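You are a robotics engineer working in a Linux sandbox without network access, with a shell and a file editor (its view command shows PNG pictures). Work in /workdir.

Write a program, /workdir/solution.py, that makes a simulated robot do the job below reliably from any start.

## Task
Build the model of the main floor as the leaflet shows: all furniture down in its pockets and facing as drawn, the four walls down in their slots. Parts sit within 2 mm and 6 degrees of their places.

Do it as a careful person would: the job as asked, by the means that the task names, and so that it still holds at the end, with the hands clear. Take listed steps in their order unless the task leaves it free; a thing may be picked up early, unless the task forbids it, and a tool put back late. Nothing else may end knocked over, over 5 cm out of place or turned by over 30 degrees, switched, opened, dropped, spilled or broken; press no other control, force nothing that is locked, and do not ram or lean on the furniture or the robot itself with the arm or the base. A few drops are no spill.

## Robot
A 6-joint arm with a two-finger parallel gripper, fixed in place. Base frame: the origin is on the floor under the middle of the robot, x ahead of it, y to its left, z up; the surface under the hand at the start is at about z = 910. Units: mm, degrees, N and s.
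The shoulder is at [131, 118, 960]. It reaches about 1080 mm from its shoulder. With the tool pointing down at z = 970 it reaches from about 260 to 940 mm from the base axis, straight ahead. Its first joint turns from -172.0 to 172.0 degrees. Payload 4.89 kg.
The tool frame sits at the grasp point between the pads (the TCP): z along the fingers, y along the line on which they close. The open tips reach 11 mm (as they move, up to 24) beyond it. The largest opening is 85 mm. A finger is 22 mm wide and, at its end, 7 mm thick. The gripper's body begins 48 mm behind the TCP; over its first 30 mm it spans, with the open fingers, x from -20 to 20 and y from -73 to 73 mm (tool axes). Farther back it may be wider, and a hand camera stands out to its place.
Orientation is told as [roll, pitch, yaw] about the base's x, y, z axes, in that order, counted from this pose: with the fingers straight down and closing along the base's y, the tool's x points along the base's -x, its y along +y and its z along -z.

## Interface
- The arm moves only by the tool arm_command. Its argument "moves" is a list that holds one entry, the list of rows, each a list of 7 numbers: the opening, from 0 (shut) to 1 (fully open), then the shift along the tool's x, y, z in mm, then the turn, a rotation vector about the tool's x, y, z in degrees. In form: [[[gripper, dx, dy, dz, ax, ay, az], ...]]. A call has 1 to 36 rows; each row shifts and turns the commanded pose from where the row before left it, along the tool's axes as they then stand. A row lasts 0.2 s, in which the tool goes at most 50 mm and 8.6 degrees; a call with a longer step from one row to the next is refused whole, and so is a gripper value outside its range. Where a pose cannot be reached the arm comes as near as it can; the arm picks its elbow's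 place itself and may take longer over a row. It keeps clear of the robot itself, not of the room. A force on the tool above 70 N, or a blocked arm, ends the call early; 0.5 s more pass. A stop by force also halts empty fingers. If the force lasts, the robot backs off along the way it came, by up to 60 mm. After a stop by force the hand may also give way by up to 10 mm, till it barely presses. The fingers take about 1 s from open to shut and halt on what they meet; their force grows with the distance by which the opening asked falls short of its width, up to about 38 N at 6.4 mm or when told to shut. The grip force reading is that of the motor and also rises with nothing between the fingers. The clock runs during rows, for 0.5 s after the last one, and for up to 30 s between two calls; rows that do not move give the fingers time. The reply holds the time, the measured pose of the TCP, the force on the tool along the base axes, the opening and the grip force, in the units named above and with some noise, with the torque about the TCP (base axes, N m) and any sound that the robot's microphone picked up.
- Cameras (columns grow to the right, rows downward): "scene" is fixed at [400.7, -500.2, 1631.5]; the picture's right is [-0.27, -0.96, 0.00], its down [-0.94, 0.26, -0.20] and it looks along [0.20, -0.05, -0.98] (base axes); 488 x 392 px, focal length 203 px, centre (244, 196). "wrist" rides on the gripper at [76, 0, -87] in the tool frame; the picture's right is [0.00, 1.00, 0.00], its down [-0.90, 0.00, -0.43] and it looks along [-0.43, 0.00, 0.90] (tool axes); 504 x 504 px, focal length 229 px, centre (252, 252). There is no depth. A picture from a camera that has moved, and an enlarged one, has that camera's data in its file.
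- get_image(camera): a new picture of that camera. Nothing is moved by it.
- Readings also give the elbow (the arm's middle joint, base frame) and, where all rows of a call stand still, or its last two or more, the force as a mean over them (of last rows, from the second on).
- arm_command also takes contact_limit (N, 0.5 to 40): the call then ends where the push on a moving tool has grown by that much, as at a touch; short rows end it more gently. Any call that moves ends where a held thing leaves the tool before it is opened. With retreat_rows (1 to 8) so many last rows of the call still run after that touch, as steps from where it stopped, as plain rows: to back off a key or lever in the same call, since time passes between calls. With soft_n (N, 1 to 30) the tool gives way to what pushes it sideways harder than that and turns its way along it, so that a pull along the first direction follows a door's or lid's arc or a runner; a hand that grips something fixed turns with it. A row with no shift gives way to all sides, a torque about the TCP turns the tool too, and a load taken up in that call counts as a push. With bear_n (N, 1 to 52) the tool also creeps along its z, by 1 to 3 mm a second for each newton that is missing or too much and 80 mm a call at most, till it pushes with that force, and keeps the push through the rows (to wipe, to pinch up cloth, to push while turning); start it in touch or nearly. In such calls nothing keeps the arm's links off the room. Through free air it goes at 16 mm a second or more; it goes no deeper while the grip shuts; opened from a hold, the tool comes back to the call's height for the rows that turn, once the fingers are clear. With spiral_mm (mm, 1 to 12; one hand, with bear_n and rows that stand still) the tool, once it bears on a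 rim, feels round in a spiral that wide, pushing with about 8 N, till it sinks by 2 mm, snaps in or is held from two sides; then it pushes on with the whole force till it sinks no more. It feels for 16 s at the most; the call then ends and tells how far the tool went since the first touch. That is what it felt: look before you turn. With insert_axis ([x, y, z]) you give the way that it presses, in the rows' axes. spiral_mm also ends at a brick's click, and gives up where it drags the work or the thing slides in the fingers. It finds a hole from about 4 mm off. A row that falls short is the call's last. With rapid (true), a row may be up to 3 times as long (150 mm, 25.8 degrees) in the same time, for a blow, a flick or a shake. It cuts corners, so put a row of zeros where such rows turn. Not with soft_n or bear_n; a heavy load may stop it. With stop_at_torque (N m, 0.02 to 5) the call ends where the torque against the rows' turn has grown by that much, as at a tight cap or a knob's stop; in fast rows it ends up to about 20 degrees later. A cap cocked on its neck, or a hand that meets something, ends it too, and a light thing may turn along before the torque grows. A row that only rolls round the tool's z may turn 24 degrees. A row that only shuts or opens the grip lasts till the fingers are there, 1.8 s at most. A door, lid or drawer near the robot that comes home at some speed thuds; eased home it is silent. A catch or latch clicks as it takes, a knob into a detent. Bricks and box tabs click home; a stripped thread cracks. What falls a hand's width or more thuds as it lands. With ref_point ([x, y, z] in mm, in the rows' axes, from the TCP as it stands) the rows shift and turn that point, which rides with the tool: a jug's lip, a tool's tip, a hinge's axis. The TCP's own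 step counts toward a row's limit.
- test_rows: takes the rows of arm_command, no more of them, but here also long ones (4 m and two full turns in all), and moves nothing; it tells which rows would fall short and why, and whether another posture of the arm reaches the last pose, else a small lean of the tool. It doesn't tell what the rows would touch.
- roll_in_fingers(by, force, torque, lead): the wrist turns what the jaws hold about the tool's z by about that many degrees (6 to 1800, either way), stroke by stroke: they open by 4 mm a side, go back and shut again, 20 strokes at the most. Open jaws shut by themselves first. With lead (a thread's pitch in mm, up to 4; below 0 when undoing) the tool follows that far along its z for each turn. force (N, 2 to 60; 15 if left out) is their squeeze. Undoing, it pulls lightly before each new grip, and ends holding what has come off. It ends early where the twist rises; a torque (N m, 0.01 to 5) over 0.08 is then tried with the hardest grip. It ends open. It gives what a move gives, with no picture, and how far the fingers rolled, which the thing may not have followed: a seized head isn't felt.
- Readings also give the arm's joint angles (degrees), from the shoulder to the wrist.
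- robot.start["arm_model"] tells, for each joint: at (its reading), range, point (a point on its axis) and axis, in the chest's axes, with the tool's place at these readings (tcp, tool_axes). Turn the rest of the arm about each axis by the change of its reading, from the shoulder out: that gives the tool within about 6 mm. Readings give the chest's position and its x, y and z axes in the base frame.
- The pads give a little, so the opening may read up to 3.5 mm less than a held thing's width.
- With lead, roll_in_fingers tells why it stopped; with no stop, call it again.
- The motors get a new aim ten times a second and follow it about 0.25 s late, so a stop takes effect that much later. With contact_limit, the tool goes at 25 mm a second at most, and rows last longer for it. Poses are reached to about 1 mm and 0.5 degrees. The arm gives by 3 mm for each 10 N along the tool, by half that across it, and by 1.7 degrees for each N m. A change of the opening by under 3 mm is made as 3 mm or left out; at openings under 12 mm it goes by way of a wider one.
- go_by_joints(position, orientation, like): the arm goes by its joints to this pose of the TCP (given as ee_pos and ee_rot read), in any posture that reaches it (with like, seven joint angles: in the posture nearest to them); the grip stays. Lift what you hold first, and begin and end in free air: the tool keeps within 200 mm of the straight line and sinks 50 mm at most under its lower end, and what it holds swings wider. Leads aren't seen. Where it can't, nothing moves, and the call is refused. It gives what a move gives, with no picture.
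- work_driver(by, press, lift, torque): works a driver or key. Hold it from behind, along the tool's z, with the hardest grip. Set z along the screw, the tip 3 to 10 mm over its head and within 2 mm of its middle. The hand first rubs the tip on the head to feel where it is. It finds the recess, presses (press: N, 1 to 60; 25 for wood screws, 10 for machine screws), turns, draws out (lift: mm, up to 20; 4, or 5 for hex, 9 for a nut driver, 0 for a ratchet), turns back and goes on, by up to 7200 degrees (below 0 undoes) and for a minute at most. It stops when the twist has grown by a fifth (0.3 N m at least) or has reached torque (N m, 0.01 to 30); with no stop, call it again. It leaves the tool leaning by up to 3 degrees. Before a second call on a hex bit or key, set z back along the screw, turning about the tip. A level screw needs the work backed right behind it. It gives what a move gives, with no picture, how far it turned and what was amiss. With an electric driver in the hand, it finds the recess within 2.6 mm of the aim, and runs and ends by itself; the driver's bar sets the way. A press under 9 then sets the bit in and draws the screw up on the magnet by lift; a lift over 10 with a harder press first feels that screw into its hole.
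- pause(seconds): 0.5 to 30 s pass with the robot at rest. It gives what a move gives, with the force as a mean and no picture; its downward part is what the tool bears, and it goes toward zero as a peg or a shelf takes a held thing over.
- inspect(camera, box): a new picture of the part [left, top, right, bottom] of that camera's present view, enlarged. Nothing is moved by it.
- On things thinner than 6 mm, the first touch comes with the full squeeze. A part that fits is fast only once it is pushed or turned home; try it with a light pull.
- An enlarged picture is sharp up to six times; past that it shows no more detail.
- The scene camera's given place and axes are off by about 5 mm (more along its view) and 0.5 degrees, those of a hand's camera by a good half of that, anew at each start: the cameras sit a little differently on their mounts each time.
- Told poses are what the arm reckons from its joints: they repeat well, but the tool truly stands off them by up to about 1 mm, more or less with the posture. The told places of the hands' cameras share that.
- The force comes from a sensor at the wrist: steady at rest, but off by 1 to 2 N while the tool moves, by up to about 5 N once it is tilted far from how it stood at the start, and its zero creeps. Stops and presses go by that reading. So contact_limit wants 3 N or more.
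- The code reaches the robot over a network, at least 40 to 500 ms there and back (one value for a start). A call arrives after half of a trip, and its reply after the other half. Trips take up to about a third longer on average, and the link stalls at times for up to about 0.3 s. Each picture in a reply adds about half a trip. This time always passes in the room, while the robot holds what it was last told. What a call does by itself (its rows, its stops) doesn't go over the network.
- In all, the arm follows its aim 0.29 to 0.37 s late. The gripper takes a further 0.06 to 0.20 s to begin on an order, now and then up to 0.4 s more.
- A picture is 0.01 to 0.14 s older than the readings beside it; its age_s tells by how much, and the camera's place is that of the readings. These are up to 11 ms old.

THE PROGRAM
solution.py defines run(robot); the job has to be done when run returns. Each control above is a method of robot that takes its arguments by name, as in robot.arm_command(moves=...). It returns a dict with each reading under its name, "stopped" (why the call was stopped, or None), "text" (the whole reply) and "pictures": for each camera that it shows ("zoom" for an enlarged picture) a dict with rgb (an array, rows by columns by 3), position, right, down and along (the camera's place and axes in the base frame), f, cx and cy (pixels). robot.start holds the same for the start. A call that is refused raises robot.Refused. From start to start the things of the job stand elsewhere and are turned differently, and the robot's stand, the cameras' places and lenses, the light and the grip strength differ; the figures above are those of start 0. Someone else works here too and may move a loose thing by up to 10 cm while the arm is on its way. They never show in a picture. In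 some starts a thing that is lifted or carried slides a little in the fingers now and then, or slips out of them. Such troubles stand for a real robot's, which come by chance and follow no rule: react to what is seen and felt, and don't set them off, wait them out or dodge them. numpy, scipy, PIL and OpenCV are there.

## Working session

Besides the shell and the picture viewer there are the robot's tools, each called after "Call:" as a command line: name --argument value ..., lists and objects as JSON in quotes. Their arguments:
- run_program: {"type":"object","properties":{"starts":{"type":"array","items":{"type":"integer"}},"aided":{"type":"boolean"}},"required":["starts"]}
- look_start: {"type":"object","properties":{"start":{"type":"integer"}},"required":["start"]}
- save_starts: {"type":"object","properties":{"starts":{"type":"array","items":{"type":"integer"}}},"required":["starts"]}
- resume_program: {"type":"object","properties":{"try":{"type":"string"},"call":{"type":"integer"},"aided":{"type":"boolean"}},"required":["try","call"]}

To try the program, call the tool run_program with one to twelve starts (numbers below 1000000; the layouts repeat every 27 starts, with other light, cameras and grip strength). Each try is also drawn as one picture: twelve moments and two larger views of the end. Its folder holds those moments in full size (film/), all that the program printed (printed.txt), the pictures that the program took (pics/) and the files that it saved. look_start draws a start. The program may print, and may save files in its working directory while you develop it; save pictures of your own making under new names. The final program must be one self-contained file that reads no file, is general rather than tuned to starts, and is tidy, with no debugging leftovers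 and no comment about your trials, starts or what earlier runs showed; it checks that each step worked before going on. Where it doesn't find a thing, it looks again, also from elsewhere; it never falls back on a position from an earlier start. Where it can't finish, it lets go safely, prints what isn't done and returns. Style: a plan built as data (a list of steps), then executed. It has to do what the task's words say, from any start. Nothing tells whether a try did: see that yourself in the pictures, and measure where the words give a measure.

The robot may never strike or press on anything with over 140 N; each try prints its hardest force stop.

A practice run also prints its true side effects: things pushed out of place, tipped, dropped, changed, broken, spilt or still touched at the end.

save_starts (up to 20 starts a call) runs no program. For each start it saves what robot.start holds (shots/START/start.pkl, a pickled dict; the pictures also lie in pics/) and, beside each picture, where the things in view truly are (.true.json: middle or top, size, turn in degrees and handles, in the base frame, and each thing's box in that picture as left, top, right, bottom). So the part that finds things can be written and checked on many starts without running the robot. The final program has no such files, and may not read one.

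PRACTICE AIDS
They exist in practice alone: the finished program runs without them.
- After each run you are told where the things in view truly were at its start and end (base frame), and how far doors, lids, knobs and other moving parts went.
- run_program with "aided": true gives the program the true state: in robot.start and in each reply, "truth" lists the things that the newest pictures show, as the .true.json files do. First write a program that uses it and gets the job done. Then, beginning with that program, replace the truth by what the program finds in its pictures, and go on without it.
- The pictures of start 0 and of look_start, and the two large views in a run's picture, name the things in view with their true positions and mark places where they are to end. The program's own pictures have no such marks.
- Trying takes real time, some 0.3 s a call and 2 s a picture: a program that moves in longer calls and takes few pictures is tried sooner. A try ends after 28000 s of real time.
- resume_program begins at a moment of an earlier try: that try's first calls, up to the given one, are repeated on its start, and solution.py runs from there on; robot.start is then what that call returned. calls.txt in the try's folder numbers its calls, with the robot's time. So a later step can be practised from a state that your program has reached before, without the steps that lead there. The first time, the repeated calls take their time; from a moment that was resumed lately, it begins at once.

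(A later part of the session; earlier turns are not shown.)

```bash
cd /workdir && ls && wc -l src/*.py && cat dev/mk.sh && cat src/82_transfer.py
```

```text
dev
pics
runs
shots
solution.py
src
start0
view
    94 src/10_geometry.py
   108 src/20_shape.py
   191 src/30_models.py
   239 src/40_match.py
    31 src/45_calib.py
   242 src/50_search.py
   239 src/60_arm.py
    87 src/70_hand.py
   119 src/80_room.py
   269 src/81_survey.py
   162 src/82_transfer.py
   357 src/90_build.py
  2138 total
cd /workdir; cat src/*.py dev/spy.py dev/main.py > solution.py; python3 -m pyflakes solution.py 2>/dev/null | head; python3 -c "import ast;ast.parse(open('solution.py').read())"


# ------------------------------------------- how to take a part and set it down

@dataclass(eq=False)
class Grasp:
    tool: np.ndarray    # in the part's frame
    width: float
    cost: float = 0.0
    bite: float = 20.0  # how much of the pads' length lies on a wall

    @property
    def pinch(self):
        """The frame, in the tool's, about which a held part slides and swings."""
        return shift(z=tip_reach(self.width) - 10)


def near_end(shape, tool):
    """The lower and upper corner at the camera's end of a wall, for this pose of the tool in the wall's frame."""
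    ends = (shape.corners * (1, 0, 1))[[0, 1, 4, 5]].reshape(2, 2, 3)
    return max(ends, key=lambda end: end[1] @ tool[:3, 0])


def by_the_top(tool):
    """Whether a wall is held about the middle of its top, for this pose of the tool in the wall's frame."""
    x, _, z = apply(tool, 15 * Z)
    return abs(x) < 55 and z > 85 and tool[2, 2] < -0.45


def blindness(shape, tool):
    """The cost of not seeing a held wall's end, which tells how it lies in the fingers."""
    x, _, z = apply(inv(tool @ LENS), near_end(shape, tool)).T
    lower, upper = np.degrees(np.arctan2(x, z))
    return 6 if not -35 < upper < 14 else 0 if upper + 1 < lower < 17 else 2.5


@functools.cache
def grasps_of(kind):
    """Each grip of a kind from either side, at any lean and more or less deep; the plainest first."""
    grasps = []
    for rank, (*point, axis, width) in enumerate(kind.grips):
        options = []
        for side, lean, short in itertools.product((-1, 1), range(-180, 180, 10), (0, 8, 15) if kind.rest else (0, 5, 10)):
            along = apply(turn(axis, lean), -Z)
            tool = pose(np.c_[np.cross(side * axis, along), side * axis, along], point)
            tool = tool @ shift(z=10 - short - tip_reach(width))
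            cost = (lean / 30) ** 2 + short / 2 + (0 if kind is DINING else 0.4 * min(rank, 8))
            if kind.rest:
                pads = apply(tool, np.outer(tip_reach(width) - np.arange(40), Z))
                bite = (plate(kind).distance(pads) < 0).sum()
                options += [Grasp(tool, width, cost + blindness(kind.shape, tool), bite)] * int(bite > 10)
            else:
                options.append(Grasp(tool, width, cost))
        hands = carried(np.array([option.tool for option in options]), balls_of(hand_shape(width + 6)))
        grasps += itertools.compress(options, room_for(hands, [(kind.shape, pose())], 3.0) > 1.5)
    return sorted(grasps, key=lambda grasp: grasp.cost)


@dataclass(eq=False)
class Site:
    """A pose of a part, the bodies that carry it there, the height up to which they reach, and the bodies around."""
    kind: Kind
    where: np.ndarray
    supports: list
    rim: float
    bodies: list
    twist: float = 0.0      # by which the closing fingers are to turn the part

    def depth(self, where):
        return max(self.rim - apply(where, self.kind.shape.corners)[:, 2].min(), 0)

    def squared(self, grasp):
        """The part's pose once the fingers have turned it, and how much wider they must open for that.

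        Furniture swivels on the table. A wall is scooped up by its raised edge, with the hand steeper than it lies.
        """
        tool, slope = self.where @ grasp.tool, np.tan(np.radians(abs(self.twist)))
        if self.kind.rest:
            pivot, axis = tip_reach(grasp.width) - grasp.bite / 2, tool[:3, 0] * np.sign(tool[2, 1])
            return turn_about(apply(tool, pivot * Z), axis, self.twist) @ self.where, slope * grasp.bite
        return turn_about(apply(tool, grasp.pinch[:3, 3]), Z, self.twist) @ self.where, slope * (22 + grasp.width / 3)

    def berth(self, grasp):
        """The free ways to and from this site for a grasp; None if there are none."""
        turned, slack = self.squared(grasp)
        tool, around = turned @ grasp.tool, [*self.bodies, *self.supports]
        if tool[2, 2] > -0.3 or abs(tool[2, 1]) > 0.35 and not self.kind.rest:
            return None
        joints = joints_for(tool)
        closed = Space(around, grasp.width).room(joints)[0][0] if within_range(joints) else 0
        if closed < 0.8:
            return None
        openings = np.minimum(grasp.width + slack + np.array([18, 12, 7]), WIDEST)
        empties = [Space([*around, (self.kind.shape, self.where)], opening) for opening in openings]
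        rooms = [empty.room(joints)[0][0] for empty in empties]
        best = np.argmax(np.minimum(rooms, 3.5))
        if rooms[best] < 0.8:
            return None
        least = min(closed - 0.3, rooms[best] - 0.3, 1.5)
        clear = self.way_in(tool, empties[best], least)
        lift = None if clear is None else self.way_out(tool, grasp, least)
        if lift is None:
            return None
        cost = 4 / (min(closed, rooms[best]) + 0.5) + max(30 - joints[2], 0) / 10 + abs(self.twist) / 6 + 0.5 * best
        covered = hidden(apply(self.where, self.kind.shape.corners), (tool @ LENS)[:3, 3], self.bodies)
        return Berth(self, grasp, tool, openings[best], clear, lift, cost + 1.5 * covered + abs(joints[5]) / 400)

    def way_in(self, tool, empty, least):
        """A pose above the part from which the open hand can go straight to the grasp."""
        inward = unit((SHOULDER - tool[:3, 3]) * (1, 1, 0))
        inward -= tool[:3, 1] * (tool[:3, 1] @ inward)
        top, along = apply(self.where, self.kind.shape.corners)[:, 2].max(), tool[:3, 2]
        rise = max(top + 14 - apply(tool, tip_reach(empty.opening) * Z)[2], 25)
        backs = (shift(*(way * min(rise / way[2], 90))) @ tool
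                 for way in (unit(Z - along), -along, Z, unit(Z + 2 * inward)))
        return next((back for back in backs if empty.room_along(back) > 4 and empty.room_along(tool, back) > least),
                    None)

    def way_out(self, tool, grasp, least):
        """Poses that lift the part out of its seat and well clear of all around."""
        load, out = (self.kind.shape, inv(grasp.tool)), shift(z=self.depth(tool @ inv(grasp.tool)) + 4) @ tool
        loaded = Space(self.bodies, grasp.width, load)
        least = min(least, loaded.room_along(tool) - 0.5)
        raised = Space([*self.bodies, *self.supports], grasp.width, load)
        asides = [0 * X, *(far * heading(angle) for far in (22, 45) for angle in range(0, 360, 45))]
        moves = np.array([aside + rise * Z for aside in asides for rise in (18, 40, 65, 100, 135)])
        ends = np.array([shift(*move) @ out for move in moves])
        rooms = raised.room(joints_for(ends))[0]
        for i in np.argsort(moves[:, 2] + 0.3 * norm(moves, axis=1) - 8 * np.minimum(rooms, 16))[:8]:
            if rooms[i] > 4 and loaded.room_along(tool, out, ends[i]) > least:
                return [out, ends[i]]
        return None


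@dataclass(eq=False)
class Berth:
    """How the hand serves a site: open, it comes and goes by clear, and loaded by lift."""
    site: Site
    grasp: Grasp
    tool: np.ndarray
    opening: float
    clear: np.ndarray
    lift: list
    cost: float


def cheapest(berths):
    return min(filter(None, berths), key=lambda berth: berth.cost, default=None)


def best_transfer(grasps, sources, targets, limit):
    """The cheapest berths at one of the sources and one of the targets that share a grasp, or None."""
    best = None
    for grasp in grasps:
        if grasp.cost + 1.0 > limit:
            break
        start = next(filter(None, (site.berth(grasp) for site in sources
                                   if grasp.cost + abs(site.twist) / 6 + 1.0 < limit)), None)
        end = start and cheapest(itertools.islice(filter(None, (site.berth(grasp) for site in targets)), 4))
        if end and grasp.cost + start.cost + end.cost < limit:
            best, limit = (start, end), grasp.cost + start.cost + end.cost
    return best
```

```bash
cd /workdir && cat src/90_build.py && cat dev/main.py
```

```text
# ------------------------------------------------------------- the building

ROUNDS = 14     # looks at a step's part before the step is given up


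class Blocked(Trouble):
    """No grasp of a part is free as things stand."""


class Mover(Surveyor):
    """Takes a part, watches how it lies in the fingers, and sets it down."""

    def site(self, thing, where, twist=0.0):
        """The site of a part in this pose: on the base, in a rest, on the table or, for a wall, leaning on things."""
        seat, balls = self.seat_of(thing.kind, where), carried(where[None], balls_of(thing.kind.shape))
        under = [seat] if seat else []
        if thing.kind.rest and not seat:
            under = [other for other in self.things if other is not thing and room_for(balls, [other.body])[0] < 12]
        rim = max((apply(other.pose, other.kind.shape.corners)[:, 2].max() for other in under), default=self.level)
        return Site(thing.kind, where, [self.table, *(other.body for other in under)], rim,
                    [self.scene_camera, *self.bodies(thing, *under)], twist)

    def spare_sites(self, thing, stances_wanted):
        """Where a part can be set down to be taken anew: a wall in an empty rest, furniture on a free spot."""
        if thing.kind.rest:
            taken = [self.seat_of(other.kind, other.pose) for other in self.things if other is not thing]
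            empty = sorted(set(self.rests()) - set(taken), key=lambda rest: norm(rest.centre - thing.centre))
            poses = (rest.pose @ turn(Z, angle) @ stance
                     for rest in empty for stance in stances_wanted for angle in (0, 180))
            return [self.site(thing, where) for where in poses
                    if not clashes(thing.kind.shape, where, self.bodies(thing), 1)]
        towards, distance = self.edge
        spots = np.array([about_axis(towards + aside, out, self.level)
                          for aside, out in lattice(range(-52, 53, 2), range(440, 761, 20))])
        free = np.minimum((spots - SHOULDER) @ heading(towards) - distance - 40,
                          room_for(np.c_[spots + 10 * Z, np.zeros(len(spots))][:, None], self.bodies(thing), 130.0))
        spot = spots[np.argmax(free - 0.04 * norm(spots - thing.centre, axis=1))]
        return [self.site(thing, flat_pose(*spot, yaw) @ stance)
                for stance in stances_wanted for yaw in range(0, 360, 40)]

    def take(self, thing, berth):
        hand, shape = self.hand, thing.kind.shape
        hand.asked, thing.measured = berth.opening, False
        self.go(berth.clear)
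        view = hand.picture(thing.centre, 1.2 * shape.radius + 6)
        match = align([view], shape, thing.pose, (1.2, 1.2, 0.7, 0.3, 0.3, 1), self.near(thing.centre, thing),
                      step=shape.radius / 25)
        if match.count > 30 and (match.support < 0.4 or gap(match.pose, thing.pose)[0] > 4):
            raise Trouble("it is not where it was")
        change = match.pose @ inv(thing.pose) if match.count > 30 else pose()
        stopped = hand.line(change @ berth.tool, step=5, contact_limit=6)
        width = berth.grasp.width
        widest = berth.opening - 4 if thing.kind.rest and berth.site.twist else width + min(5, width / 2)
        if stopped or not max(width - 5, width / 2) < hand.grip(0) < widest:
            thing.refused += (berth.grasp,)
            hand.grip(berth.opening)
            hand.line(berth.clear)
            raise Trouble("the fingers met something" if stopped else "the fingers did not close on it")
        missed = to_vector(inv(change @ berth.tool) @ hand.tool) * (1, 0, 1, 0, 1, 0)
        self.load, self.grasp = thing, Grasp(berth.grasp.tool @ to_pose(missed), width)
        thing.refused = ()
        self.carry(*(change @ tool for tool in berth.lift), step=8)

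    def look_at_load(self):
        """Measures how the part lies in the fingers, where it may have slid or swung."""
        thing, hand = self.load, self.hand
        shape, others = thing.kind.shape, self.near(thing.centre, thing)
        pinch, across = hand.tool @ self.grasp.pinch, hand.tool[:3, 1]
        pinch[:3, 0] = unit(np.cross(across, Z))
        pinch[:3, 2] = np.cross(pinch[:3, 0], across)

        def doubt(match):
            slide = abs(to_vector(inv(pinch) @ match.pose @ inv(thing.pose) @ pinch))
            return slide @ (1, 0, 0.3, 0, 2, 0)

        def best_fit(views, guess, reach, spread, tries, step, chance):
            slides = [pinch @ to_pose(slide) @ inv(pinch) for slide in HALTON[:tries] * reach]
            first, *more = (align(views, shape, slide @ guess, spread, others, pinch, step, rounds=3)
                            for slide in (pose(), *slides))
            return max([first, *more], key=lambda match: match.evidence(chance) - doubt(match) + 8 * (match is first))

        if thing.kind.rest:
            if not by_the_top(self.grasp.tool):
                return
            corner, middle = near_end(shape, self.grasp.tool)[1], self.grasp.tool[:3, 3] * X + shape.hi[0] * Z
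            beside_pads = middle + 24 * unit(corner - middle)
            views = [hand.picture(apply(thing.pose, (corner + beside_pads) / 2), 58)]
            guess = best_fit(views, thing.pose, (11, 0, 9, 0, 9, 0), (2.5, 0.4, 2, 0.15, 2, 0.3), 30, 1.0, 0.5).pose
            views += [hand.picture(apply(guess, point), 10) for point in (corner, beside_pads)]
            best = best_fit(views, guess, (1, 0, 3, 0, 1.5, 0), (0.7, 0.1, 1.5, 0.05, 0.8, 0.1), 6, 0.5, 0.5)
        else:
            views, step = [hand.picture(thing.centre, 1.1 * shape.radius + 6)], shape.radius / 35
            best = align(views, shape, thing.pose, (0.03, 0.2, 1, 0.2, 0.6, 0.3), others, pinch, step)
            if best.support < 0.65 or doubt(best) > 3:
                slid = best_fit(views, best.pose, (8, 0, 16, 0, 8, 0), (3, 0.2, 3, 0.2, 3, 0.5), 40, step, 0.35)
                if doubt(slid) > 3:
                    best = max(best, slid, key=lambda match: match.evidence() - doubt(match))
        if best.support > 0.45 and best.count > 50:
            thing.pose, self.grasp = best.pose, Grasp(inv(best.pose) @ hand.tool, self.grasp.width)

    def bring(self, sites):
        """Carries the load to above one of the sites, as it truly lies in the fingers. Returns that berth."""
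        for _ in range(3):
            planned = self.grasp
            berth = cheapest(site.berth(planned) for site in sites)
            if berth is None:
                break
            self.go(berth.lift[-1])
            self.look_at_load()
            if max(gap(planned.tool, self.grasp.tool)) < 4:
                return berth
        raise Trouble("it cannot be set down there as it lies in the fingers")

    def put(self, sites):
        """Sets the load down on one of the sites, and draws the hand back."""
        berth, hand, thing = self.bring(sites), self.hand, self.load
        where, depth = berth.site.where, berth.site.depth(berth.site.where)
        seat = self.seat_of(thing.kind, where)
        if seat is self.base:
            self.insert(inv(seat.pose) @ where, depth)
        elif seat:
            self.stand_in(seat, inv(seat.pose) @ where, depth)
        else:
            self.carry(shift(z=9) @ where @ self.grasp.tool, step=5, contact_limit=6)
            self.carry(shift(z=-6) @ where @ self.grasp.tool, step=2, contact_limit=4)
        self.load = None
        hand.grip(berth.opening)
        if thing.kind.rest:     # a wall may tip as it is let go: the fingers, nearly shut, stand it upright
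            hand.grip(self.grasp.width + 2.5)
            hand.grip(berth.opening)
        hand.line(hand.tool @ inv(berth.tool) @ berth.clear, step=8)
        thing.view = hand.picture(thing.centre, max(1.25 * thing.kind.shape.radius, 50))

    def insert(self, place, depth):
        """Lines the load up with its place on the base, and lowers it in."""
        thing, hand, shape = self.load, self.hand, self.load.kind.shape

        def above(height):
            return shift(z=height) @ self.base.pose @ place @ self.grasp.tool

        def look_at_base():
            at = apply(self.base.pose, place[:3, 3])
            view = hand.picture(at, 90 + 0.4 * shape.radius)
            view.hand.append((Shape(*shape.grown(1)), thing.pose))
            if not self.track_base([view], at, thing):
                self.carry(shift(z=20) @ hand.tool)
                self.survey_base()
                raise Trouble("the base was not where it had been")

        look_at_base()
        for _ in range(3):
            self.carry(above(depth + (9 if thing.kind.rest else 4)), step=5, contact_limit=6)
            self.look_at_load()
            look_at_base()
            if (self.slot_in if thing.kind.rest else self.tap_in)(self.base.pose @ place, depth):
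                return
            self.carry(shift(z=5) @ hand.tool, step=3)
        raise Trouble("it did not go in")

    def tap_in(self, place, depth):
        """Lowers the load into its hole; where it meets the rim, a little aside. Returns whether it is down."""
        hand, home = self.hand, place @ self.grasp.tool
        across = bearing(home[:, 1])

        def height():
            return (hand.tool - home)[2, 3]

        for x, y in ((0, 0), (0.7, 0), (-0.7, 0), (0, 0.6), (0, -0.6), (0, 0)):
            aside = shift(*(x * heading(across - 90) + y * heading(across))) @ home
            self.carry(shift(z=depth + 2 - height()) @ hand.tool, shift(z=depth + 2) @ aside, shift(z=-3) @ aside,
                       step=1.2, contact_limit=5)
            if height() < depth - 1.2:
                self.carry(shift(z=-4 - height()) @ hand.tool, step=1.2, contact_limit=10)
            if height() < depth / 2:
                return True
        hand.feel_in()
        self.check_load()
        return height() < depth - 1.5

    def slot_in(self, place, depth):
        """Puts one corner of a wall into its slot, slides it to the slot's end, and lowers the other corner.

        Returns whether it is down.
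        """
        shape = self.load.kind.shape
        half = shape.hi[0, 0]
        space = Space(self.bodies(self.load, self.base), self.grasp.width, (shape, inv(self.grasp.tool)))

        def tipped(end, short, sunk, rise, sway=0.0):
            corner = place @ shift(end * (half - short), sway, depth - sunk)
            return corner @ turn(Y, end * np.degrees(rise / 2 / half)) @ shift(-end * half) @ self.grasp.tool

        end = max((-1, 1), key=lambda end: space.room_along(tipped(end, 3, -3, 9), tipped(end, -2.5, 6, 9)))
        self.carry(tipped(end, 3, -3, 9), step=3)
        self.hand.follow([tipped(end, 3, sunk, 9, 2.4 * np.sin(i * np.pi / 6))
                          for i, sunk in enumerate(np.linspace(-2, 4, 25))])
        self.carry(tipped(end, 3, 6, 9), tipped(end, -2.5, 6, 9), tipped(end, -2.5, 6, 0), step=1.2, contact_limit=8)
        self.carry(tipped(end, -2.5, 8, 0), tipped(end, 0, depth - 1, 0), tipped(end, 0, depth + 4, 0), step=1.2,
                   contact_limit=6)
        return (self.hand.tool - place @ self.grasp.tool)[2, 3] < depth - 4

    def stand_in(self, rest, stance, depth):
        """Stands a wall in a rest. It first touches the rest's top, which tells where its lower edge is."""
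        hand, view = self.hand, self.hand.picture(rest.centre, rest.kind.shape.radius + 30)
        view.hand.append((Shape(*self.load.kind.shape.grown(1)), self.load.pose))
        self.track_rests([view], [rest])
        tipped = rest.pose @ turn(Y, 3) @ stance
        beside = shift(*(12 * rest.pose[:3, 1])) @ tipped @ self.grasp.tool
        self.carry(shift(z=depth + 22) @ beside, step=5, contact_limit=6)
        self.carry(shift(z=-10) @ beside, step=2, contact_limit=4)
        if not self.tap_in(shift(z=(hand.tool - beside)[2, 3] - depth) @ tipped, depth):
            raise Trouble("it did not go into a rest")

    def empty_hand(self):
        """After trouble: looks for a part that has slipped out, or sets down one that is still held."""
        for _ in range(4):
            with contextlib.suppress(Trouble):
                if thing := self.load:
                    self.carry(shift(z=8) @ self.hand.tool)
                    self.look_at_load()
                    self.put(self.spare_sites(thing, stances(thing.kind)[:1 if thing.pose[2, 2] > 0.7 else None]))
        if self.load:
            raise Trouble(f"the {self.load.kind.name} cannot be set down")
        if thing := self.fallen:
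            self.fallen = None
            self.hand.grip(40)
            self.lose(thing, fallen=True)


class Builder(Mover):
    """Carries out the steps. Each round looks at a part and then, unless it sits in its place, moves it."""

    def __init__(self, robot):
        super().__init__(robot)
        self.changed = self.shaken = False      # whether a part was moved, or there was trouble, since the review

    def places(self, step):
        return [self.base.pose @ step.place @ turn(Z, angle) for angle in step.kind.same]

    def sits(self, thing, step):
        """Whether a part stands upright with all corners of its foot down in its pocket or slot."""
        shape = step.kind.shape
        foot = np.vstack([lattice(*zip(lo[:2], hi[:2]), [0]) for lo, hi in zip(shape.lo[:step.kind.feet], shape.hi)])
        offsets = (abs(apply(thing.pose, foot) - apply(place, foot)) for place in self.places(step))
        return (thing.kind is step.kind and norm(thing.pose[:2, 2]) * shape.centre[2] < 1.5
                and any((offset < (4.5, 4.5, 0.55 * step.depth)).all() for offset in offsets))

    def open_steps(self):
        return [step for step in PLAN if all(thing.step is not step for thing in self.things)]

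    def build(self):
        """Takes the steps in their order. One that is held up is tried again after each later one."""
        self.survey()
        rounds, held_up, number = collections.Counter(), [], PLAN[0].number
        while True:
            step = next((step for step in self.open_steps() if step not in held_up and rounds[step] < ROUNDS), None)
            if self.changed and (step is None or step.number != number or self.shaken):
                self.review()
            elif step is None:
                return
            else:
                number = step.number
                held_up = [] if self.carry_out(step, rounds) else [*held_up, step]

    def carry_out(self, step, rounds):
        """Returns whether the step's part was seen to sit in its place."""
        passed_over = []
        while rounds[step] < ROUNDS:
            try:
                thing = self.part_for(step, passed_over, rounds)
                if thing is None:
                    return False
                if not thing.measured:
                    rounds[step] += 1
                    self.examine(thing)
                elif self.sits(thing, step):
                    thing.step, thing.pose = step, min(self.places(step), key=lambda place: gap(place, thing.pose)[1])
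                    return True
                else:
                    source, target = self.plan(thing, step)
                    self.changed = True
                    self.take(thing, source)
                    self.put([target.site])
            except Blocked:
                passed_over.append(thing)
            except Trouble as trouble:
                print(f"{step.kind.name}: {trouble}")
                self.shaken = True
                self.empty_hand()
        return False

    def part_for(self, step, passed_over, rounds):
        """The likeliest loose part for a step, after another search if one is missing; None if there is none."""
        def loose():
            return [thing for thing in self.things
                    if thing.kind in family(step.kind) and not thing.step and thing not in passed_over]

        while not loose() and family(step.kind)[0] in self.missing() and rounds[step] < ROUNDS:
            self.sweep(rounds[step], fallen=True)
            rounds[step] += 4
        place = self.places(step)[0][:3, 3]
        return min(loose(), key=lambda thing: (thing.kind is not step.kind, norm(thing.centre - place)), default=None)

    def plan(self, thing, step):
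        """Berths for the move to the step's place or, failing that, to where a better grasp can be had."""
        kind, upright = thing.kind, thing.pose[2, 2] > 0.7
        if kind.rest:
            twists = (0,) if abs(thing.pose[2, 1]) < 0.5 else (0, 15, 25, 35, 42)
        else:
            twists = (0,) if self.over_base(thing.centre) else (0, 15, -15, 30, -30, 42, -42)
        sources = [self.site(thing, thing.pose, twist) for twist in twists]
        goals = [self.site(thing, place) for place in self.places(step)]
        grasps = [grasp for grasp in grasps_of(kind) if grasp not in thing.refused]
        precise = [grasp for grasp in grasps if not kind.rest or by_the_top(grasp.tool)]
        if kind is step.kind and any(goal.berth(grasp) for grasp in precise for goal in goals):
            standing, *others = stances(kind)
            options = [(precise, sources, goals, 30) if kind.rest else (precise, sources[:1], goals, 8),
                       (grasps, sources, self.spare_sites(thing, [standing]), 60)]
            if not upright:
                options += [(grasps, sources, self.spare_sites(thing, [s for s in others if (s[2, 2] > -0.3) == half]), 60)
                            for half in (True, False)]
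            for option in options:
                if transfer := best_transfer(*option):
                    return transfer
        raise Blocked("no grasp is free")

    def review(self):
        """Looks the model over, and opens the steps of parts that no longer seem to sit."""
        self.changed = self.shaken = False
        views = self.survey_base()
        for thing in [thing for thing in self.things if thing.step]:
            shape, others = thing.kind.shape, self.near(thing.centre, thing)
            match = align(views, shape, thing.pose, (1, 1, 1, 3 if thing.kind.rest else 0.5, 0.5, 1), others,
                          thing.pose, shape.radius / 20)
            if match.count > 30 and (match.support < 0.45 or not self.sits(Thing(thing.kind, match.pose), thing.step)):
                thing.step, thing.measured = None, False

    def leave(self):
        """Lowers and lets go what is still held, and lifts the hand clear."""
        hand = self.hand
        if self.load:
            hand.line(shift(z=self.level - self.load.centre[2]) @ hand.tool, contact_limit=4)
            hand.grip(self.grasp.width + 10)
        hand.line(shift(z=max(self.level + WALL_HEIGHT + 60 - hand.tool[2, 3], 0)) @ hand.tool, contact_limit=10)


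def run(robot):
    builder = Builder(robot)
    try:
        builder.build()
    except Trouble as trouble:
        print(f"Stopped: {trouble}")
    builder.leave()
    for step in builder.open_steps():
        print(f"Not done: the {step.kind.name} of step {step.number} is not in its place.")
import time,traceback
_run=run
def run(robot):
    robot=Spy(robot);t0=time.time()
    import builtins,re
    full=open('full.txt','w')
    def pr(*a,**k):
        line=' '.join(map(str,a));full.write(line+'\n');full.flush()
        if not re.search(r'examine 1|plan lean(?!.*STAGE)|search missing \[\]|in hand|taps ok',line): builtins.print(line[:170])
    globals()['print']=pr
    def tap(cls,name,fmt):
        f=getattr(cls,name)
        def g(self,*a,**k):
            n,p=robot.n,len(robot.log)
            r=f(self,*a,**k);s=fmt(self,r,*a,**k)
            if s: print(f'[{n} p{p} {time.time()-t0:.0f}s] {name}',s,flush=True)
            return r
        setattr(cls,name,g)
    def V(m): return ' '.join('%.1f'%x for x in to_vector(m))
    def P(t): return '%s %s yaw %.0f up %.2f'%(t.kind.name,t.centre.round(),bearing(t.pose[:,0]),t.pose[2,2])
    st={}
    def idf(s,r,views,thing,spread,others,fine):
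        if fine==25: st['id']='%.2f/%d'%(r.support,r.count)
    tap(Surveyor,'identify',idf)
    tap(Surveyor,'survey',lambda s,r:f'edge {np.array(s.edge)} level {s.level:.1f} n={len(s.things)} missing {[k.name for k in s.missing()]}')
    tap(Surveyor,'search',lambda s,r,*a:f'missing {[k.name for k in s.missing()]}')
    def ex(s,r,t):
        o=[V(inv(p)@t.pose) for x in PLAN if x.kind is t.kind for p in s.places(x) if gap(p,t.pose)[0]<15 and gap(p,t.pose)[1]<44]
        return f"{t.measured*1} {st['id']} "+(t.kind.name+' off '+o[0] if o else P(t))
    tap(Surveyor,'examine',ex)
    tap(Builder,'plan',lambda s,r,t,x:'lean %.0f w%d tw%d cost %.1f+%.1f+%.1f %s'%(np.degrees(np.arccos(-r[0].tool[2,2])),r[0].grasp.width,r[0].site.twist,r[0].grasp.cost,r[0].cost,r[1].cost,'' if s.over_base(r[1].site.where[:3,3]) else 'STAGE'))
    f0=Builder.look_at_load
    def lal(s):
        g=s.grasp;f0(s);d=inv(g.pinch)@inv(s.grasp.tool)@g.tool@g.pinch
        if max(gap(d,np.eye(4)))>2: print(f'   [{robot.n} p{len(robot.log)-1}] in hand',V(d))
    Builder.look_at_load=lal
    tap(Hand,'feel_in',lambda s,r:(s.reply['stopped'] or 'timeout')[:40])
    f3=Builder.tap_in
    def ti(s,place,depth):
        n=robot.n;r=f3(s,place,depth);z=(place@s.grasp.tool)[2,3]
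        hs=[round(c[2]['ee_pos'][2]-z,1) for c in robot.calls[n:]]
        print(f'   [{n}] taps'+(' ok' if len(hs)<3 else ''),hs,r);return r
    Builder.tap_in=ti
    f1=Hand.follow
    def fol(s,tools,**k):
        r=f1(s,tools,**k)
        if r and 'as much as was asked' not in r: print(f'   [{robot.n}] STOP',r[:150],np.array(s.reply['contact_force']))
        return r
    Hand.follow=fol
    B=[];i0=Builder.__init__
    def init(s,r): i0(s,r);B.append(s)
    Builder.__init__=init
    tap(Builder,'review',lambda s,r:' '.join(t.kind.name for t in s.things if not t.step and t.known and s.over_base(t.centre)))
    f2=Builder.plan
    def pl(s,t,x):
        try: return f2(s,t,x)
        except Blocked: print('   BLOCKED',x.kind.name,P(t));raise
    Builder.plan=pl
    try: _run(robot)
    except Exception: builtins.print(traceback.format_exc()[-900:])
    b=B[0]
    for p in robot.log: p['rgb']=cv2.imencode('.jpg',p['rgb'],[1,97])[1]
    pickle.dump((robot.log,list(robot.truth.values()),robot.start['pictures'],b.hand.mount,[(t.kind.name,t.pose) for t in b.things],robot.calls),open('log.pkl','wb'))
```

```bash
cd /workdir && cat src/10_geometry.py src/20_shape.py src/30_models.py
```

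```text
"""Builds the model of the main floor as its leaflet shows.

The hand's camera finds every part by matching a model of it to the pictures.
Each part is then picked up, lined up over its pocket by eye, set down by feel
and checked. Lengths are in mm, angles in degrees, poses are 4 x 4 matrices in
the robot's base frame unless a name says otherwise.
"""
import collections
import contextlib
import functools
import itertools
from dataclasses import dataclass, field, replace

import cv2
import numpy as np
from numpy.linalg import inv, norm
from scipy import ndimage
from scipy.optimize import least_squares
from scipy.sparse import csgraph
from scipy.spatial import ConvexHull
from scipy.spatial.transform import Rotation

# ---------------------------------------------------------------- geometry

X, Y, Z = np.eye(3)


def pose(rotation=np.eye(3), position=(0, 0, 0)):
    m = np.eye(4)
    m[:3, :3], m[:3, 3] = rotation, position
    return m


def shift(x=0.0, y=0.0, z=0.0):
    return pose(position=(x, y, z))


def turn(axis, degrees=1.0):
    return pose(cv2.Rodrigues(np.radians(degrees) * np.asarray(axis, float))[0])


def flat_pose(x, y, z, yaw):
    return shift(x, y, z) @ turn(Z, yaw)


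def to_pose(vector):
    """The pose with this shift and rotation vector (six numbers)."""
    return shift(*vector[:3]) @ turn(vector[3:])


def to_vector(m):
    return np.r_[m[:3, 3], Rotation.from_matrix(m[:3, :3]).as_rotvec(degrees=True)]


def turn_about(point, axis, degrees):
    return shift(*point) @ turn(axis, degrees) @ shift(*-point)


def apply(m, points):
    return np.asarray(points) @ m[:3, :3].T + m[:3, 3]


def unit(v):
    return v / (norm(v, axis=-1, keepdims=True) + 1e-12)


def bearing(v):
    return np.degrees(np.arctan2(v[1], v[0]))


def heading(degrees):
    return np.array([np.cos(np.radians(degrees)), np.sin(np.radians(degrees)), 0.0])


def gap(a, b):
    """Distance and angle between two poses."""
    d = to_vector(inv(a) @ b)
    return norm(d[:3]), norm(d[3:])


def blend(a, b, t):
    d = to_vector(inv(a) @ b)
    return a @ to_pose(d * t)


def spaced(lo, hi, step):
    """Middles of equal pieces of lo..hi, none longer than step."""
    n = max(1, int(np.ceil((hi - lo) / step)))
    return lo + (np.arange(n) + 0.5) * (hi - lo) / n


def lattice(*axes):
    return np.stack(np.meshgrid(*axes, indexing="ij"), -1).reshape(-1, len(axes))


# ------------------------------------------------------------------ shapes

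BOX, POST, HOLE = range(3)


def box(x0, x1, y0, y1, z0, z1, colour, top=None, bevel=0.0):
    return BOX, (x0, y0, z0), (x1, y1, z1), colour, top or colour, bevel


def post(x, y, radius, z0, z1, colour, top=None):
    return POST, (x - radius, y - radius, z0), (x + radius, y + radius, z1), colour, top or colour, 0.0


def hole(x0, x1, y0, y1, z0, z1, colour, floor):
    return HOLE, (x0, y0, z0), (x1, y1, z1), colour, floor, 0.0


class Shape:
    """A body of boxes and upright posts, less holes, with its foot at z = 0."""

    def __init__(self, *pieces):
        self.pieces = pieces
        kind, lo, hi, side, top, bevel = zip(*pieces)
        self.kind, self.bevel = np.array(kind), np.array(bevel)
        self.lo, self.hi = np.array(lo, float), np.array(hi, float)
        self.colours = np.array([side, top], float)
        solid = self.kind != HOLE
        self.bounds = np.array([self.lo[solid].min(0), self.hi[solid].max(0)])
        self.centre = self.bounds.mean(0)
        self.radius = norm(self.bounds[1] - self.centre)
        self.corners = lattice(*self.bounds.T)
        self._edges = {}

    def grown(self, margin):
        return [(kind, np.subtract(lo, margin), np.add(hi, margin), *more) for kind, lo, hi, *more in self.pieces]

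    def cast(self, origin, rays):
        """Depth of the first hit of each ray (inf for none) and its face: 3 * piece + axis."""
        rays = np.where(abs(rays) < 1e-9, 1e-9, rays).T
        a = (self.lo - origin).T[:, :, None] / rays[:, None]
        b = (self.hi - origin).T[:, :, None] / rays[:, None]
        near, far = np.minimum(a, b), np.maximum(a, b)
        posts = self.kind == POST
        if posts.any():
            middle = (self.lo + self.hi)[posts, :2] / 2 - origin[:2]
            radius = (self.hi - self.lo)[posts, :1] / 2
            square = rays[0] ** 2 + rays[1] ** 2
            closest = middle @ rays[:2] / square
            half = closest ** 2 - ((middle ** 2).sum(1, keepdims=True) - radius ** 2) / square
            half = np.sign(half) * np.sqrt(abs(half))
            near[:2, posts], far[:2, posts] = closest - half, closest + half
        enter, leave = near.max(0), far.min(0)
        holes = np.flatnonzero(self.kind == HOLE)
        hit = np.where((enter < leave) & (enter > 0), enter, np.inf)
        hit[holes] = np.inf
        each = np.arange(rays.shape[1])
        piece = hit.argmin(0)
        depth, face = hit[piece, each], 3 * piece + near[:, piece, each].argmax(0)
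        for _ in range(2 if len(holes) else 0):
            inside = (enter[holes] < depth) & (depth < leave[holes])
            piece, sinks = holes[inside.argmax(0)], inside.any(0)
            depth = np.where(sinks, leave[piece, each], depth)
            face = np.where(sinks, 3 * piece + far[:, piece, each].argmin(0), face)
        return depth, face

    def edges(self, step, eye=None):
        """Points on the edges, their directions and their pieces; with eye, posts' outlines too."""
        if step not in self._edges:
            self._edges[step] = self._fixed_edges(step)
        rows = [self._edges[step]]
        for i in np.flatnonzero(self.kind == POST) if eye is not None else ():
            middle, radius = (self.lo[i] + self.hi[i]) / 2, (self.hi[i, 0] - self.lo[i, 0]) / 2
            away = max(norm((eye - middle)[:2]), radius)
            for side in (-1, 1):
                angle = bearing(eye - middle) + side * np.degrees(np.arccos(radius / away))
                x, y, _ = middle + radius * heading(angle)
                rows.append([[x, y, z, *Z, i] for z in spaced(self.lo[i, 2], self.hi[i, 2], step)])
        rows = np.vstack(rows)
        return rows[:, :3], rows[:, 3:6], rows[:, 6].astype(int)

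    def _fixed_edges(self, step):
        rows = []
        for i, (lo, hi) in enumerate(zip(self.lo, self.hi)):
            if self.kind[i] == POST:
                radius = (hi[0] - lo[0]) / 2
                for angle, z in lattice(spaced(0, 360, np.degrees(step / radius)), (lo[2], hi[2])):
                    x, y, _ = (lo + hi) / 2 + radius * heading(angle)
                    rows.append([x, y, z, *heading(angle + 90), i])
                continue
            for axis in np.flatnonzero(hi - lo > 1.5):
                spans = [(a, b) if b - a > 0.25 else ((a + b) / 2,) for a, b in zip(lo, hi)]
                finer = min(step, max((hi - lo)[axis] / 6, 1.0))
                spans[axis] = spaced(lo[axis] + self.bevel[i], hi[axis] - self.bevel[i], finer)
                rows += [[*p, *np.eye(3)[axis], i] for p in lattice(*spans)]
        return np.array(rows)

    def distance(self, points):
        """Distance of points from the solid pieces; below zero inside."""
        solid = self.kind != HOLE
        middle, half = (self.lo + self.hi)[solid] / 2, (self.hi - self.lo)[solid] / 2
        offset = points[:, None] - middle
        out = abs(offset) - half
        posts = self.kind[solid] == POST
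        out[:, posts, 0] = norm(offset[:, posts, :2], axis=2) - half[posts, 0]
        out[:, posts, 1] = -1e3
        return (norm(np.maximum(out, 0), axis=2) + np.minimum(out.max(2), 0)).min(1)



# ------------------------------------------------- the kit and its leaflet

# Colours are ratios to the table top's red, green and blue, for sides and for tops.
METAL, METAL_TOP = (0.66, 0.66, 0.67), (1.00, 1.02, 1.04)
WOOD, WOOD_TOP = (0.52, 0.46, 0.38), (0.72, 0.64, 0.54)
WALNUT, WALNUT_TOP = (0.36, 0.32, 0.29), (0.66, 0.56, 0.50)
FLOOR, FLOOR_TOP = (0.50, 0.45, 0.38), (0.90, 0.82, 0.69)
CREAM, CREAM_TOP = (0.88, 0.87, 0.84), (1.14, 1.12, 1.07)
STONE, STONE_TOP = (0.62, 0.63, 0.64), (0.87, 0.88, 0.89)
CLOTH, CLOTH_TOP = (0.36, 0.36, 0.35), (0.48, 0.49, 0.49)
GLASS, GLASS_TOP = (0.75, 0.89, 0.97), (0.97, 1.14, 1.23)
PLASTER, PLASTER_TOP = (0.95, 0.93, 0.89), (1.24, 1.22, 1.18)
FELT, SLOT, BLACK = (0.35, 0.35, 0.36), (0.20, 0.17, 0.16), (0.33, 0.34, 0.34)
RUG, AMBER, WHITE = (1.02, 1.02, 1.01), (1.13, 0.94, 0.64), (1.08, 1.09, 1.09)

TABLE_HEIGHT, WALL_HEIGHT, LEAFLET_HEIGHT = 910.0, 128.0, 270.0
INK = 0.002         # thickness given to prints
PLAY = 0.35         # between a part and each side of its pocket
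BASE_TOP, POCKET_DEPTH, SLOT_DEPTH = 20.0, 6.0, 12.0


@dataclass(eq=False)
class Kind:
    """A kind of thing. Its front faces its own -y."""
    name: str
    shape: Shape
    grips: tuple = ()       # (x, y, z, the axis on which the fingers close, width)
    same: tuple = (0,)      # turns after which it looks just the same
    alike: tuple = (180,)   # turns after which it looks nearly the same
    hubs: tuple = (0,)      # about which y
    feet: int = 1           # how many of its first pieces go into the base
    rest: "Kind" = None     # the stand in which it comes
    stance: np.ndarray = field(default_factory=pose)    # how it stands over the table


def plinth(length, depth, side=WOOD, top=WOOD_TOP):
    return box(-length / 2, length / 2, -depth / 2, depth / 2, 0, 6, side, top)


def front_print(x0, x1, z0, z1, y, colour, layer=1):
    return box(x0, x1, y - layer * INK, y, z0, z1, colour)


def window(x0, x1, z0, z1):
    return [front_print(x0, x1, z0, z1, y, GLASS) for y in (-3.3, 3.3)]


def wall(name, length, *prints, same=(0,), alike=(180,)):
    half, foot = length / 2, 0.35 * length
    rest = Kind("wall rest", Shape(box(-foot, foot, -27, 27, 0, 6, WOOD, WOOD_TOP),
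                                   box(-foot, foot, -27, -3.4, 6, 20, WOOD, WOOD_TOP),
                                   box(-foot, foot, 3.4, 27, 6, 20, WOOD, WOOD_TOP)))
    shape = Shape(box(-half, half, -3, 3, 0, 122, PLASTER, PLASTER_TOP), *prints)
    grips = [(x, 0, 105, Y, 6) for x in (0, -20, 20, -40, 40)]
    grips += [(side * x, 0, z, Y, 6) for x, z in ((half - 17, 105), (half - 17, 61), (half - 17, 17), (15, 17))
              for side in (-1, 1)]
    return Kind(name, shape, grips, same, alike, rest=rest, stance=shift(z=6))


SINK = Kind("sink counter", Shape(
    plinth(102, 24), box(-51, 51, -12, 12, 6, 40, CREAM), box(-51, 51, -12, 12, 40, 42.1, STONE, STONE_TOP),
    box(-16, 8, -8, 6, 42.1, 42.5, METAL, METAL_TOP), post(-4, 9, 1, 42, 51, METAL)),
    [(x, 0, 30, Y, 24) for x in (0, -18, 18, -36, 36)])
RANGE = Kind("range", Shape(
    plinth(64, 24), box(-32, -12, -12, 12, 6, 40, CREAM), box(18, 32, -12, 12, 6, 40, CREAM),
    box(-32, -12, -12, 12, 40, 42.1, STONE, STONE_TOP), box(18, 32, -12, 12, 40, 42.1, STONE, STONE_TOP),
    box(-12, 18, -12, 12, 6, 42, METAL, METAL_TOP), box(-11, 17, -11, 9, 42, 42.3, BLACK),
    box(-12, 18, 9, 12, 42, 51, METAL, METAL_TOP), front_print(-8, 14, 18, 32.5, -12.2, BLACK)),
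    [(x, 0, 30, Y, 24) for x in (3, -15, 18)] + [(0, 0, 30, X, 64)])
FRIDGE = Kind("fridge", Shape(
    plinth(34, 30), box(-17, 17, -13.5, 15, 6, 75, METAL, METAL_TOP, 1),
    front_print(-12.5, -5.5, 42, 56, -13.7, BLACK), front_print(-2.5, -1.7, 8, 73, -13.7, BLACK),
    post(-4.2, -14.4, 0.7, 30, 64.5, METAL), post(-0.2, -14.4, 0.7, 30, 64.5, METAL)),
    [(0, 0.7, 58, X, 34), (0, 0.7, 66, X, 34), (0, 0, 58, Y, 30)], alike=(90, 180, 270))
ISLAND = Kind("island", Shape(
    plinth(72, 46), box(-34, 34, -4, 22, 6, 40, CREAM), box(-36, 36, -13, 23, 39.9, 42.2, STONE, STONE_TOP),
    *[post(x, -16, r, z0, z1, BLACK) for x in (-20, 0, 20) for r, z0, z1 in ((5.3, 6, 30), (6, 30, 32))]),
    [(0, 5, 32, X, 72), (0, 5, 43, Y, 36), (-20, 5, 43, Y, 36), (20, 5, 43, Y, 36)], hubs=(0, 5))
DINING = Kind("dining table", Shape(
    plinth(24, 24), post(0, 0, 24, 27.8, 36.1, WALNUT, WALNUT_TOP), post(0, 0, 8.9, 6, 6.1, BLACK),
    post(0, 0, 4.5, 6, 28, BLACK)),
    [(0, 0, 30, heading(a), 48) for a in range(0, 180, 15)] + [(0, 0, 0, X, 24), (0, 0, 0, Y, 24)],
    (0, 90, 180, 270), range(10, 90, 10))
CHAIR = Kind("chair", Shape(
    plinth(20, 20), box(-10, 10, -10, 10, 17, 25.5, CREAM, CREAM_TOP, 1),
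    box(-10, 10, 5.5, 10, 25, 42, CREAM, CREAM_TOP, 1),
    *[box(x - 1.4, x + 1.4, y - 1.4, y + 1.4, 6, 17, BLACK) for x in (-8, 8) for y in (-8, 8)]),
    [(0, 0, 23, X, 20), (0, 0, 23, Y, 20)], alike=(90, 180, 270))
LAMP = Kind("lamp table", Shape(
    plinth(18, 18), box(-9, 9, -9, 9, 6, 24, METAL, STONE_TOP, 0.4), post(0, 0, 3, 24, 37, METAL),
    post(0, 0, 7, 37, 47, AMBER)),
    [(0, 0, 22, X, 18), (0, 0, 22, Y, 18)], (0, 90, 180, 270), (22, 45, 67))
COFFEE = Kind("coffee table", Shape(
    plinth(36, 22, METAL, METAL), box(-18, 18, -11, 11, 19.6, 22, METAL, GLASS_TOP),
    box(-18, 18, -11, 11, 11, 13, METAL),
    *[box(x - 1.5, x + 1.5, y - 1.5, y + 1.5, 6, 20, METAL) for x in (-16.5, 16.5) for y in (-9.5, 9.5)]),
    [(0, 0, 20, Y, 22), (0, 0, 20, X, 36)], (0, 180), ())
SOFA = Kind("sofa", Shape(
    box(-61, 61, 10, 46, 0, 6, WOOD, WOOD_TOP), box(27, 61, -46, 46, 0, 6, WOOD, WOOD_TOP),
    *[box(*span, CLOTH, CLOTH_TOP, 1) for span in (
        (-61, 61, 10, 46, 6, 24.5), (27, 61, -46, 10, 6, 24.5), (-61, 61, 38, 46, 24.5, 37),
        (53, 61, -46, 38, 24.5, 37), (-61, -55, 10, 38, 24.5, 33.5), (27, 53, -46, -40, 24.5, 33.5))],
    *[box(x - 7, x + 7, 33, 38, 24.5, 38, CREAM, CREAM_TOP, 1.5) for x in (-46, -30, 43)]),
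    [(8, 28, 21, Y, 36), (-8, 28, 21, Y, 36), (44, -8, 21, X, 34), (-24, 28, 21, Y, 36), (44, -24, 21, X, 34),
     (-44, 28, 21, Y, 36), (44, -36, 21, X, 34), (22, 42, 36, Y, 8), (-10, 42, 36, Y, 8), (57, 18, 36, X, 8),
     (57, -26, 36, X, 8), (-58, 19, 35, X, 6), (38, -43, 35, Y, 6)],
    alike=(), feet=2)
WIDE_WALL = wall("wide window wall", 132, *window(-32, 32, 62, 102), same=(0, 180), alike=())
THREE_WALL = wall("three window wall", 132, *window(-51, -29, 81, 101), *window(-11, 11, 81, 101),
                  *window(29, 51, 81, 101), same=(0, 180), alike=())
CUPBOARD_WALL = wall("cupboard wall", 136, box(-67, 28, -3.8, -3, 68, 106, WHITE),
                     box(32, 66, -3.8, -3, 86, 110, WHITE), front_print(-18, 12, 68, 84, -3.9, BLACK))
MIRROR_WALL = wall("mirror wall", 258, front_print(29, 103, 56, 83, -3.2, METAL),
                   front_print(32, 101, 58, 80, -3.2, GLASS, 2))


@dataclass(eq=False)
class Step:
    """One part of the leaflet's steps, and its place in the base's own frame."""
    number: int
    kind: Kind
    x: float
    y: float
    yaw: float

    @property
    def depth(self):
        return SLOT_DEPTH if self.kind.rest else POCKET_DEPTH

    @property
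    def place(self):
        return flat_pose(self.x, self.y, BASE_TOP - self.depth, self.yaw)

    def holes(self):
        shape, colours = self.kind.shape, (SLOT, SLOT) if self.kind.rest else (FLOOR, FELT)
        for lo, hi in zip(shape.lo[:self.kind.feet], shape.hi):
            (x0, y0, z), (x1, y1, _) = np.sort(apply(self.place, [lo, hi]), axis=0)
            yield hole(x0 - PLAY, x1 + PLAY, y0 - PLAY, y1 + PLAY, z + 0.2, BASE_TOP + 3 * INK, *colours)


PLAN = [
    Step(2, FRIDGE, -87, 54, 0),
    Step(2, RANGE, -140, 57, 0),
    Step(2, SINK, -188, 18, 90),
    Step(2, ISLAND, -100, -29, 0),
    Step(3, DINING, 8, 1, 0),
    Step(3, CHAIR, 8, 41, 0),
    Step(3, CHAIR, -32, 1, 90),
    Step(3, CHAIR, 48, 1, -90),
    Step(3, CHAIR, 8, -39, 180),
    Step(4, LAMP, 62, 55, 0),
    Step(4, SOFA, 139, 23, 0),
    Step(4, COFFEE, 118, -1, 0),
    Step(5, MIRROR_WALL, 71, 75, 0),
    Step(5, CUPBOARD_WALL, -132, 75, 0),
    Step(5, WIDE_WALL, -206, 3, 90),
    Step(5, THREE_WALL, 206, 3, -90),
]

BASE = Kind("base", Shape(
    box(-218, 218, -87, 87, 0, BASE_TOP, WALNUT, WALNUT_TOP),
    box(-201, 201, -65, 71.5, BASE_TOP, BASE_TOP + INK, FLOOR_TOP),
    box(68, 190, -41, 29, BASE_TOP, BASE_TOP + 2 * INK, RUG),
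    *[h for step in PLAN for h in step.holes()]))
LEAFLET = Kind("leaflet", Shape(box(-210, 210, 0, 3, 0, 297, WHITE)), alike=(), stance=shift(z=7) @ turn(X, -30))
LEAFLET_DRAWINGS = (    # left, right, bottom, top and darkness
    (-195, 78, 275, 295, 0.4), (-85, 185, 142, 185, 0.3), (-190, -107, 175, 205, 0.7), (-72, -18, 170, 218, 0.6),
    (135, 185, 185, 213, 0.7), (58, 187, 121, 136, 0.4), (-192, -105, 35, 82, 0.45), (-85, 42, 42, 100, 0.65),
    (62, 200, 35, 91, 0.7))


@functools.cache
def plate(kind):
    """A wall without its prints."""
    return Shape(kind.shape.pieces[0])


def doubles(kind, tumbled):
    """The turns after which a kind could be taken for itself."""
    if kind.rest and tumbled:
        return [turn(Z, facing) @ turn_about(plate(kind).centre, Y, angle)
                for facing in (0, *kind.alike) for angle in range(0, 360, 180 if kind is MIRROR_WALL else 90)]
    return [pose(), *(turn_about(hub * Y, Z, angle) for angle in kind.alike for hub in kind.hubs)]


def family(kind):
    """The kinds that can be told from this one only by their prints."""
    short_walls = (WIDE_WALL, THREE_WALL, CUPBOARD_WALL)
    return short_walls if kind in short_walls else (kind,)
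```

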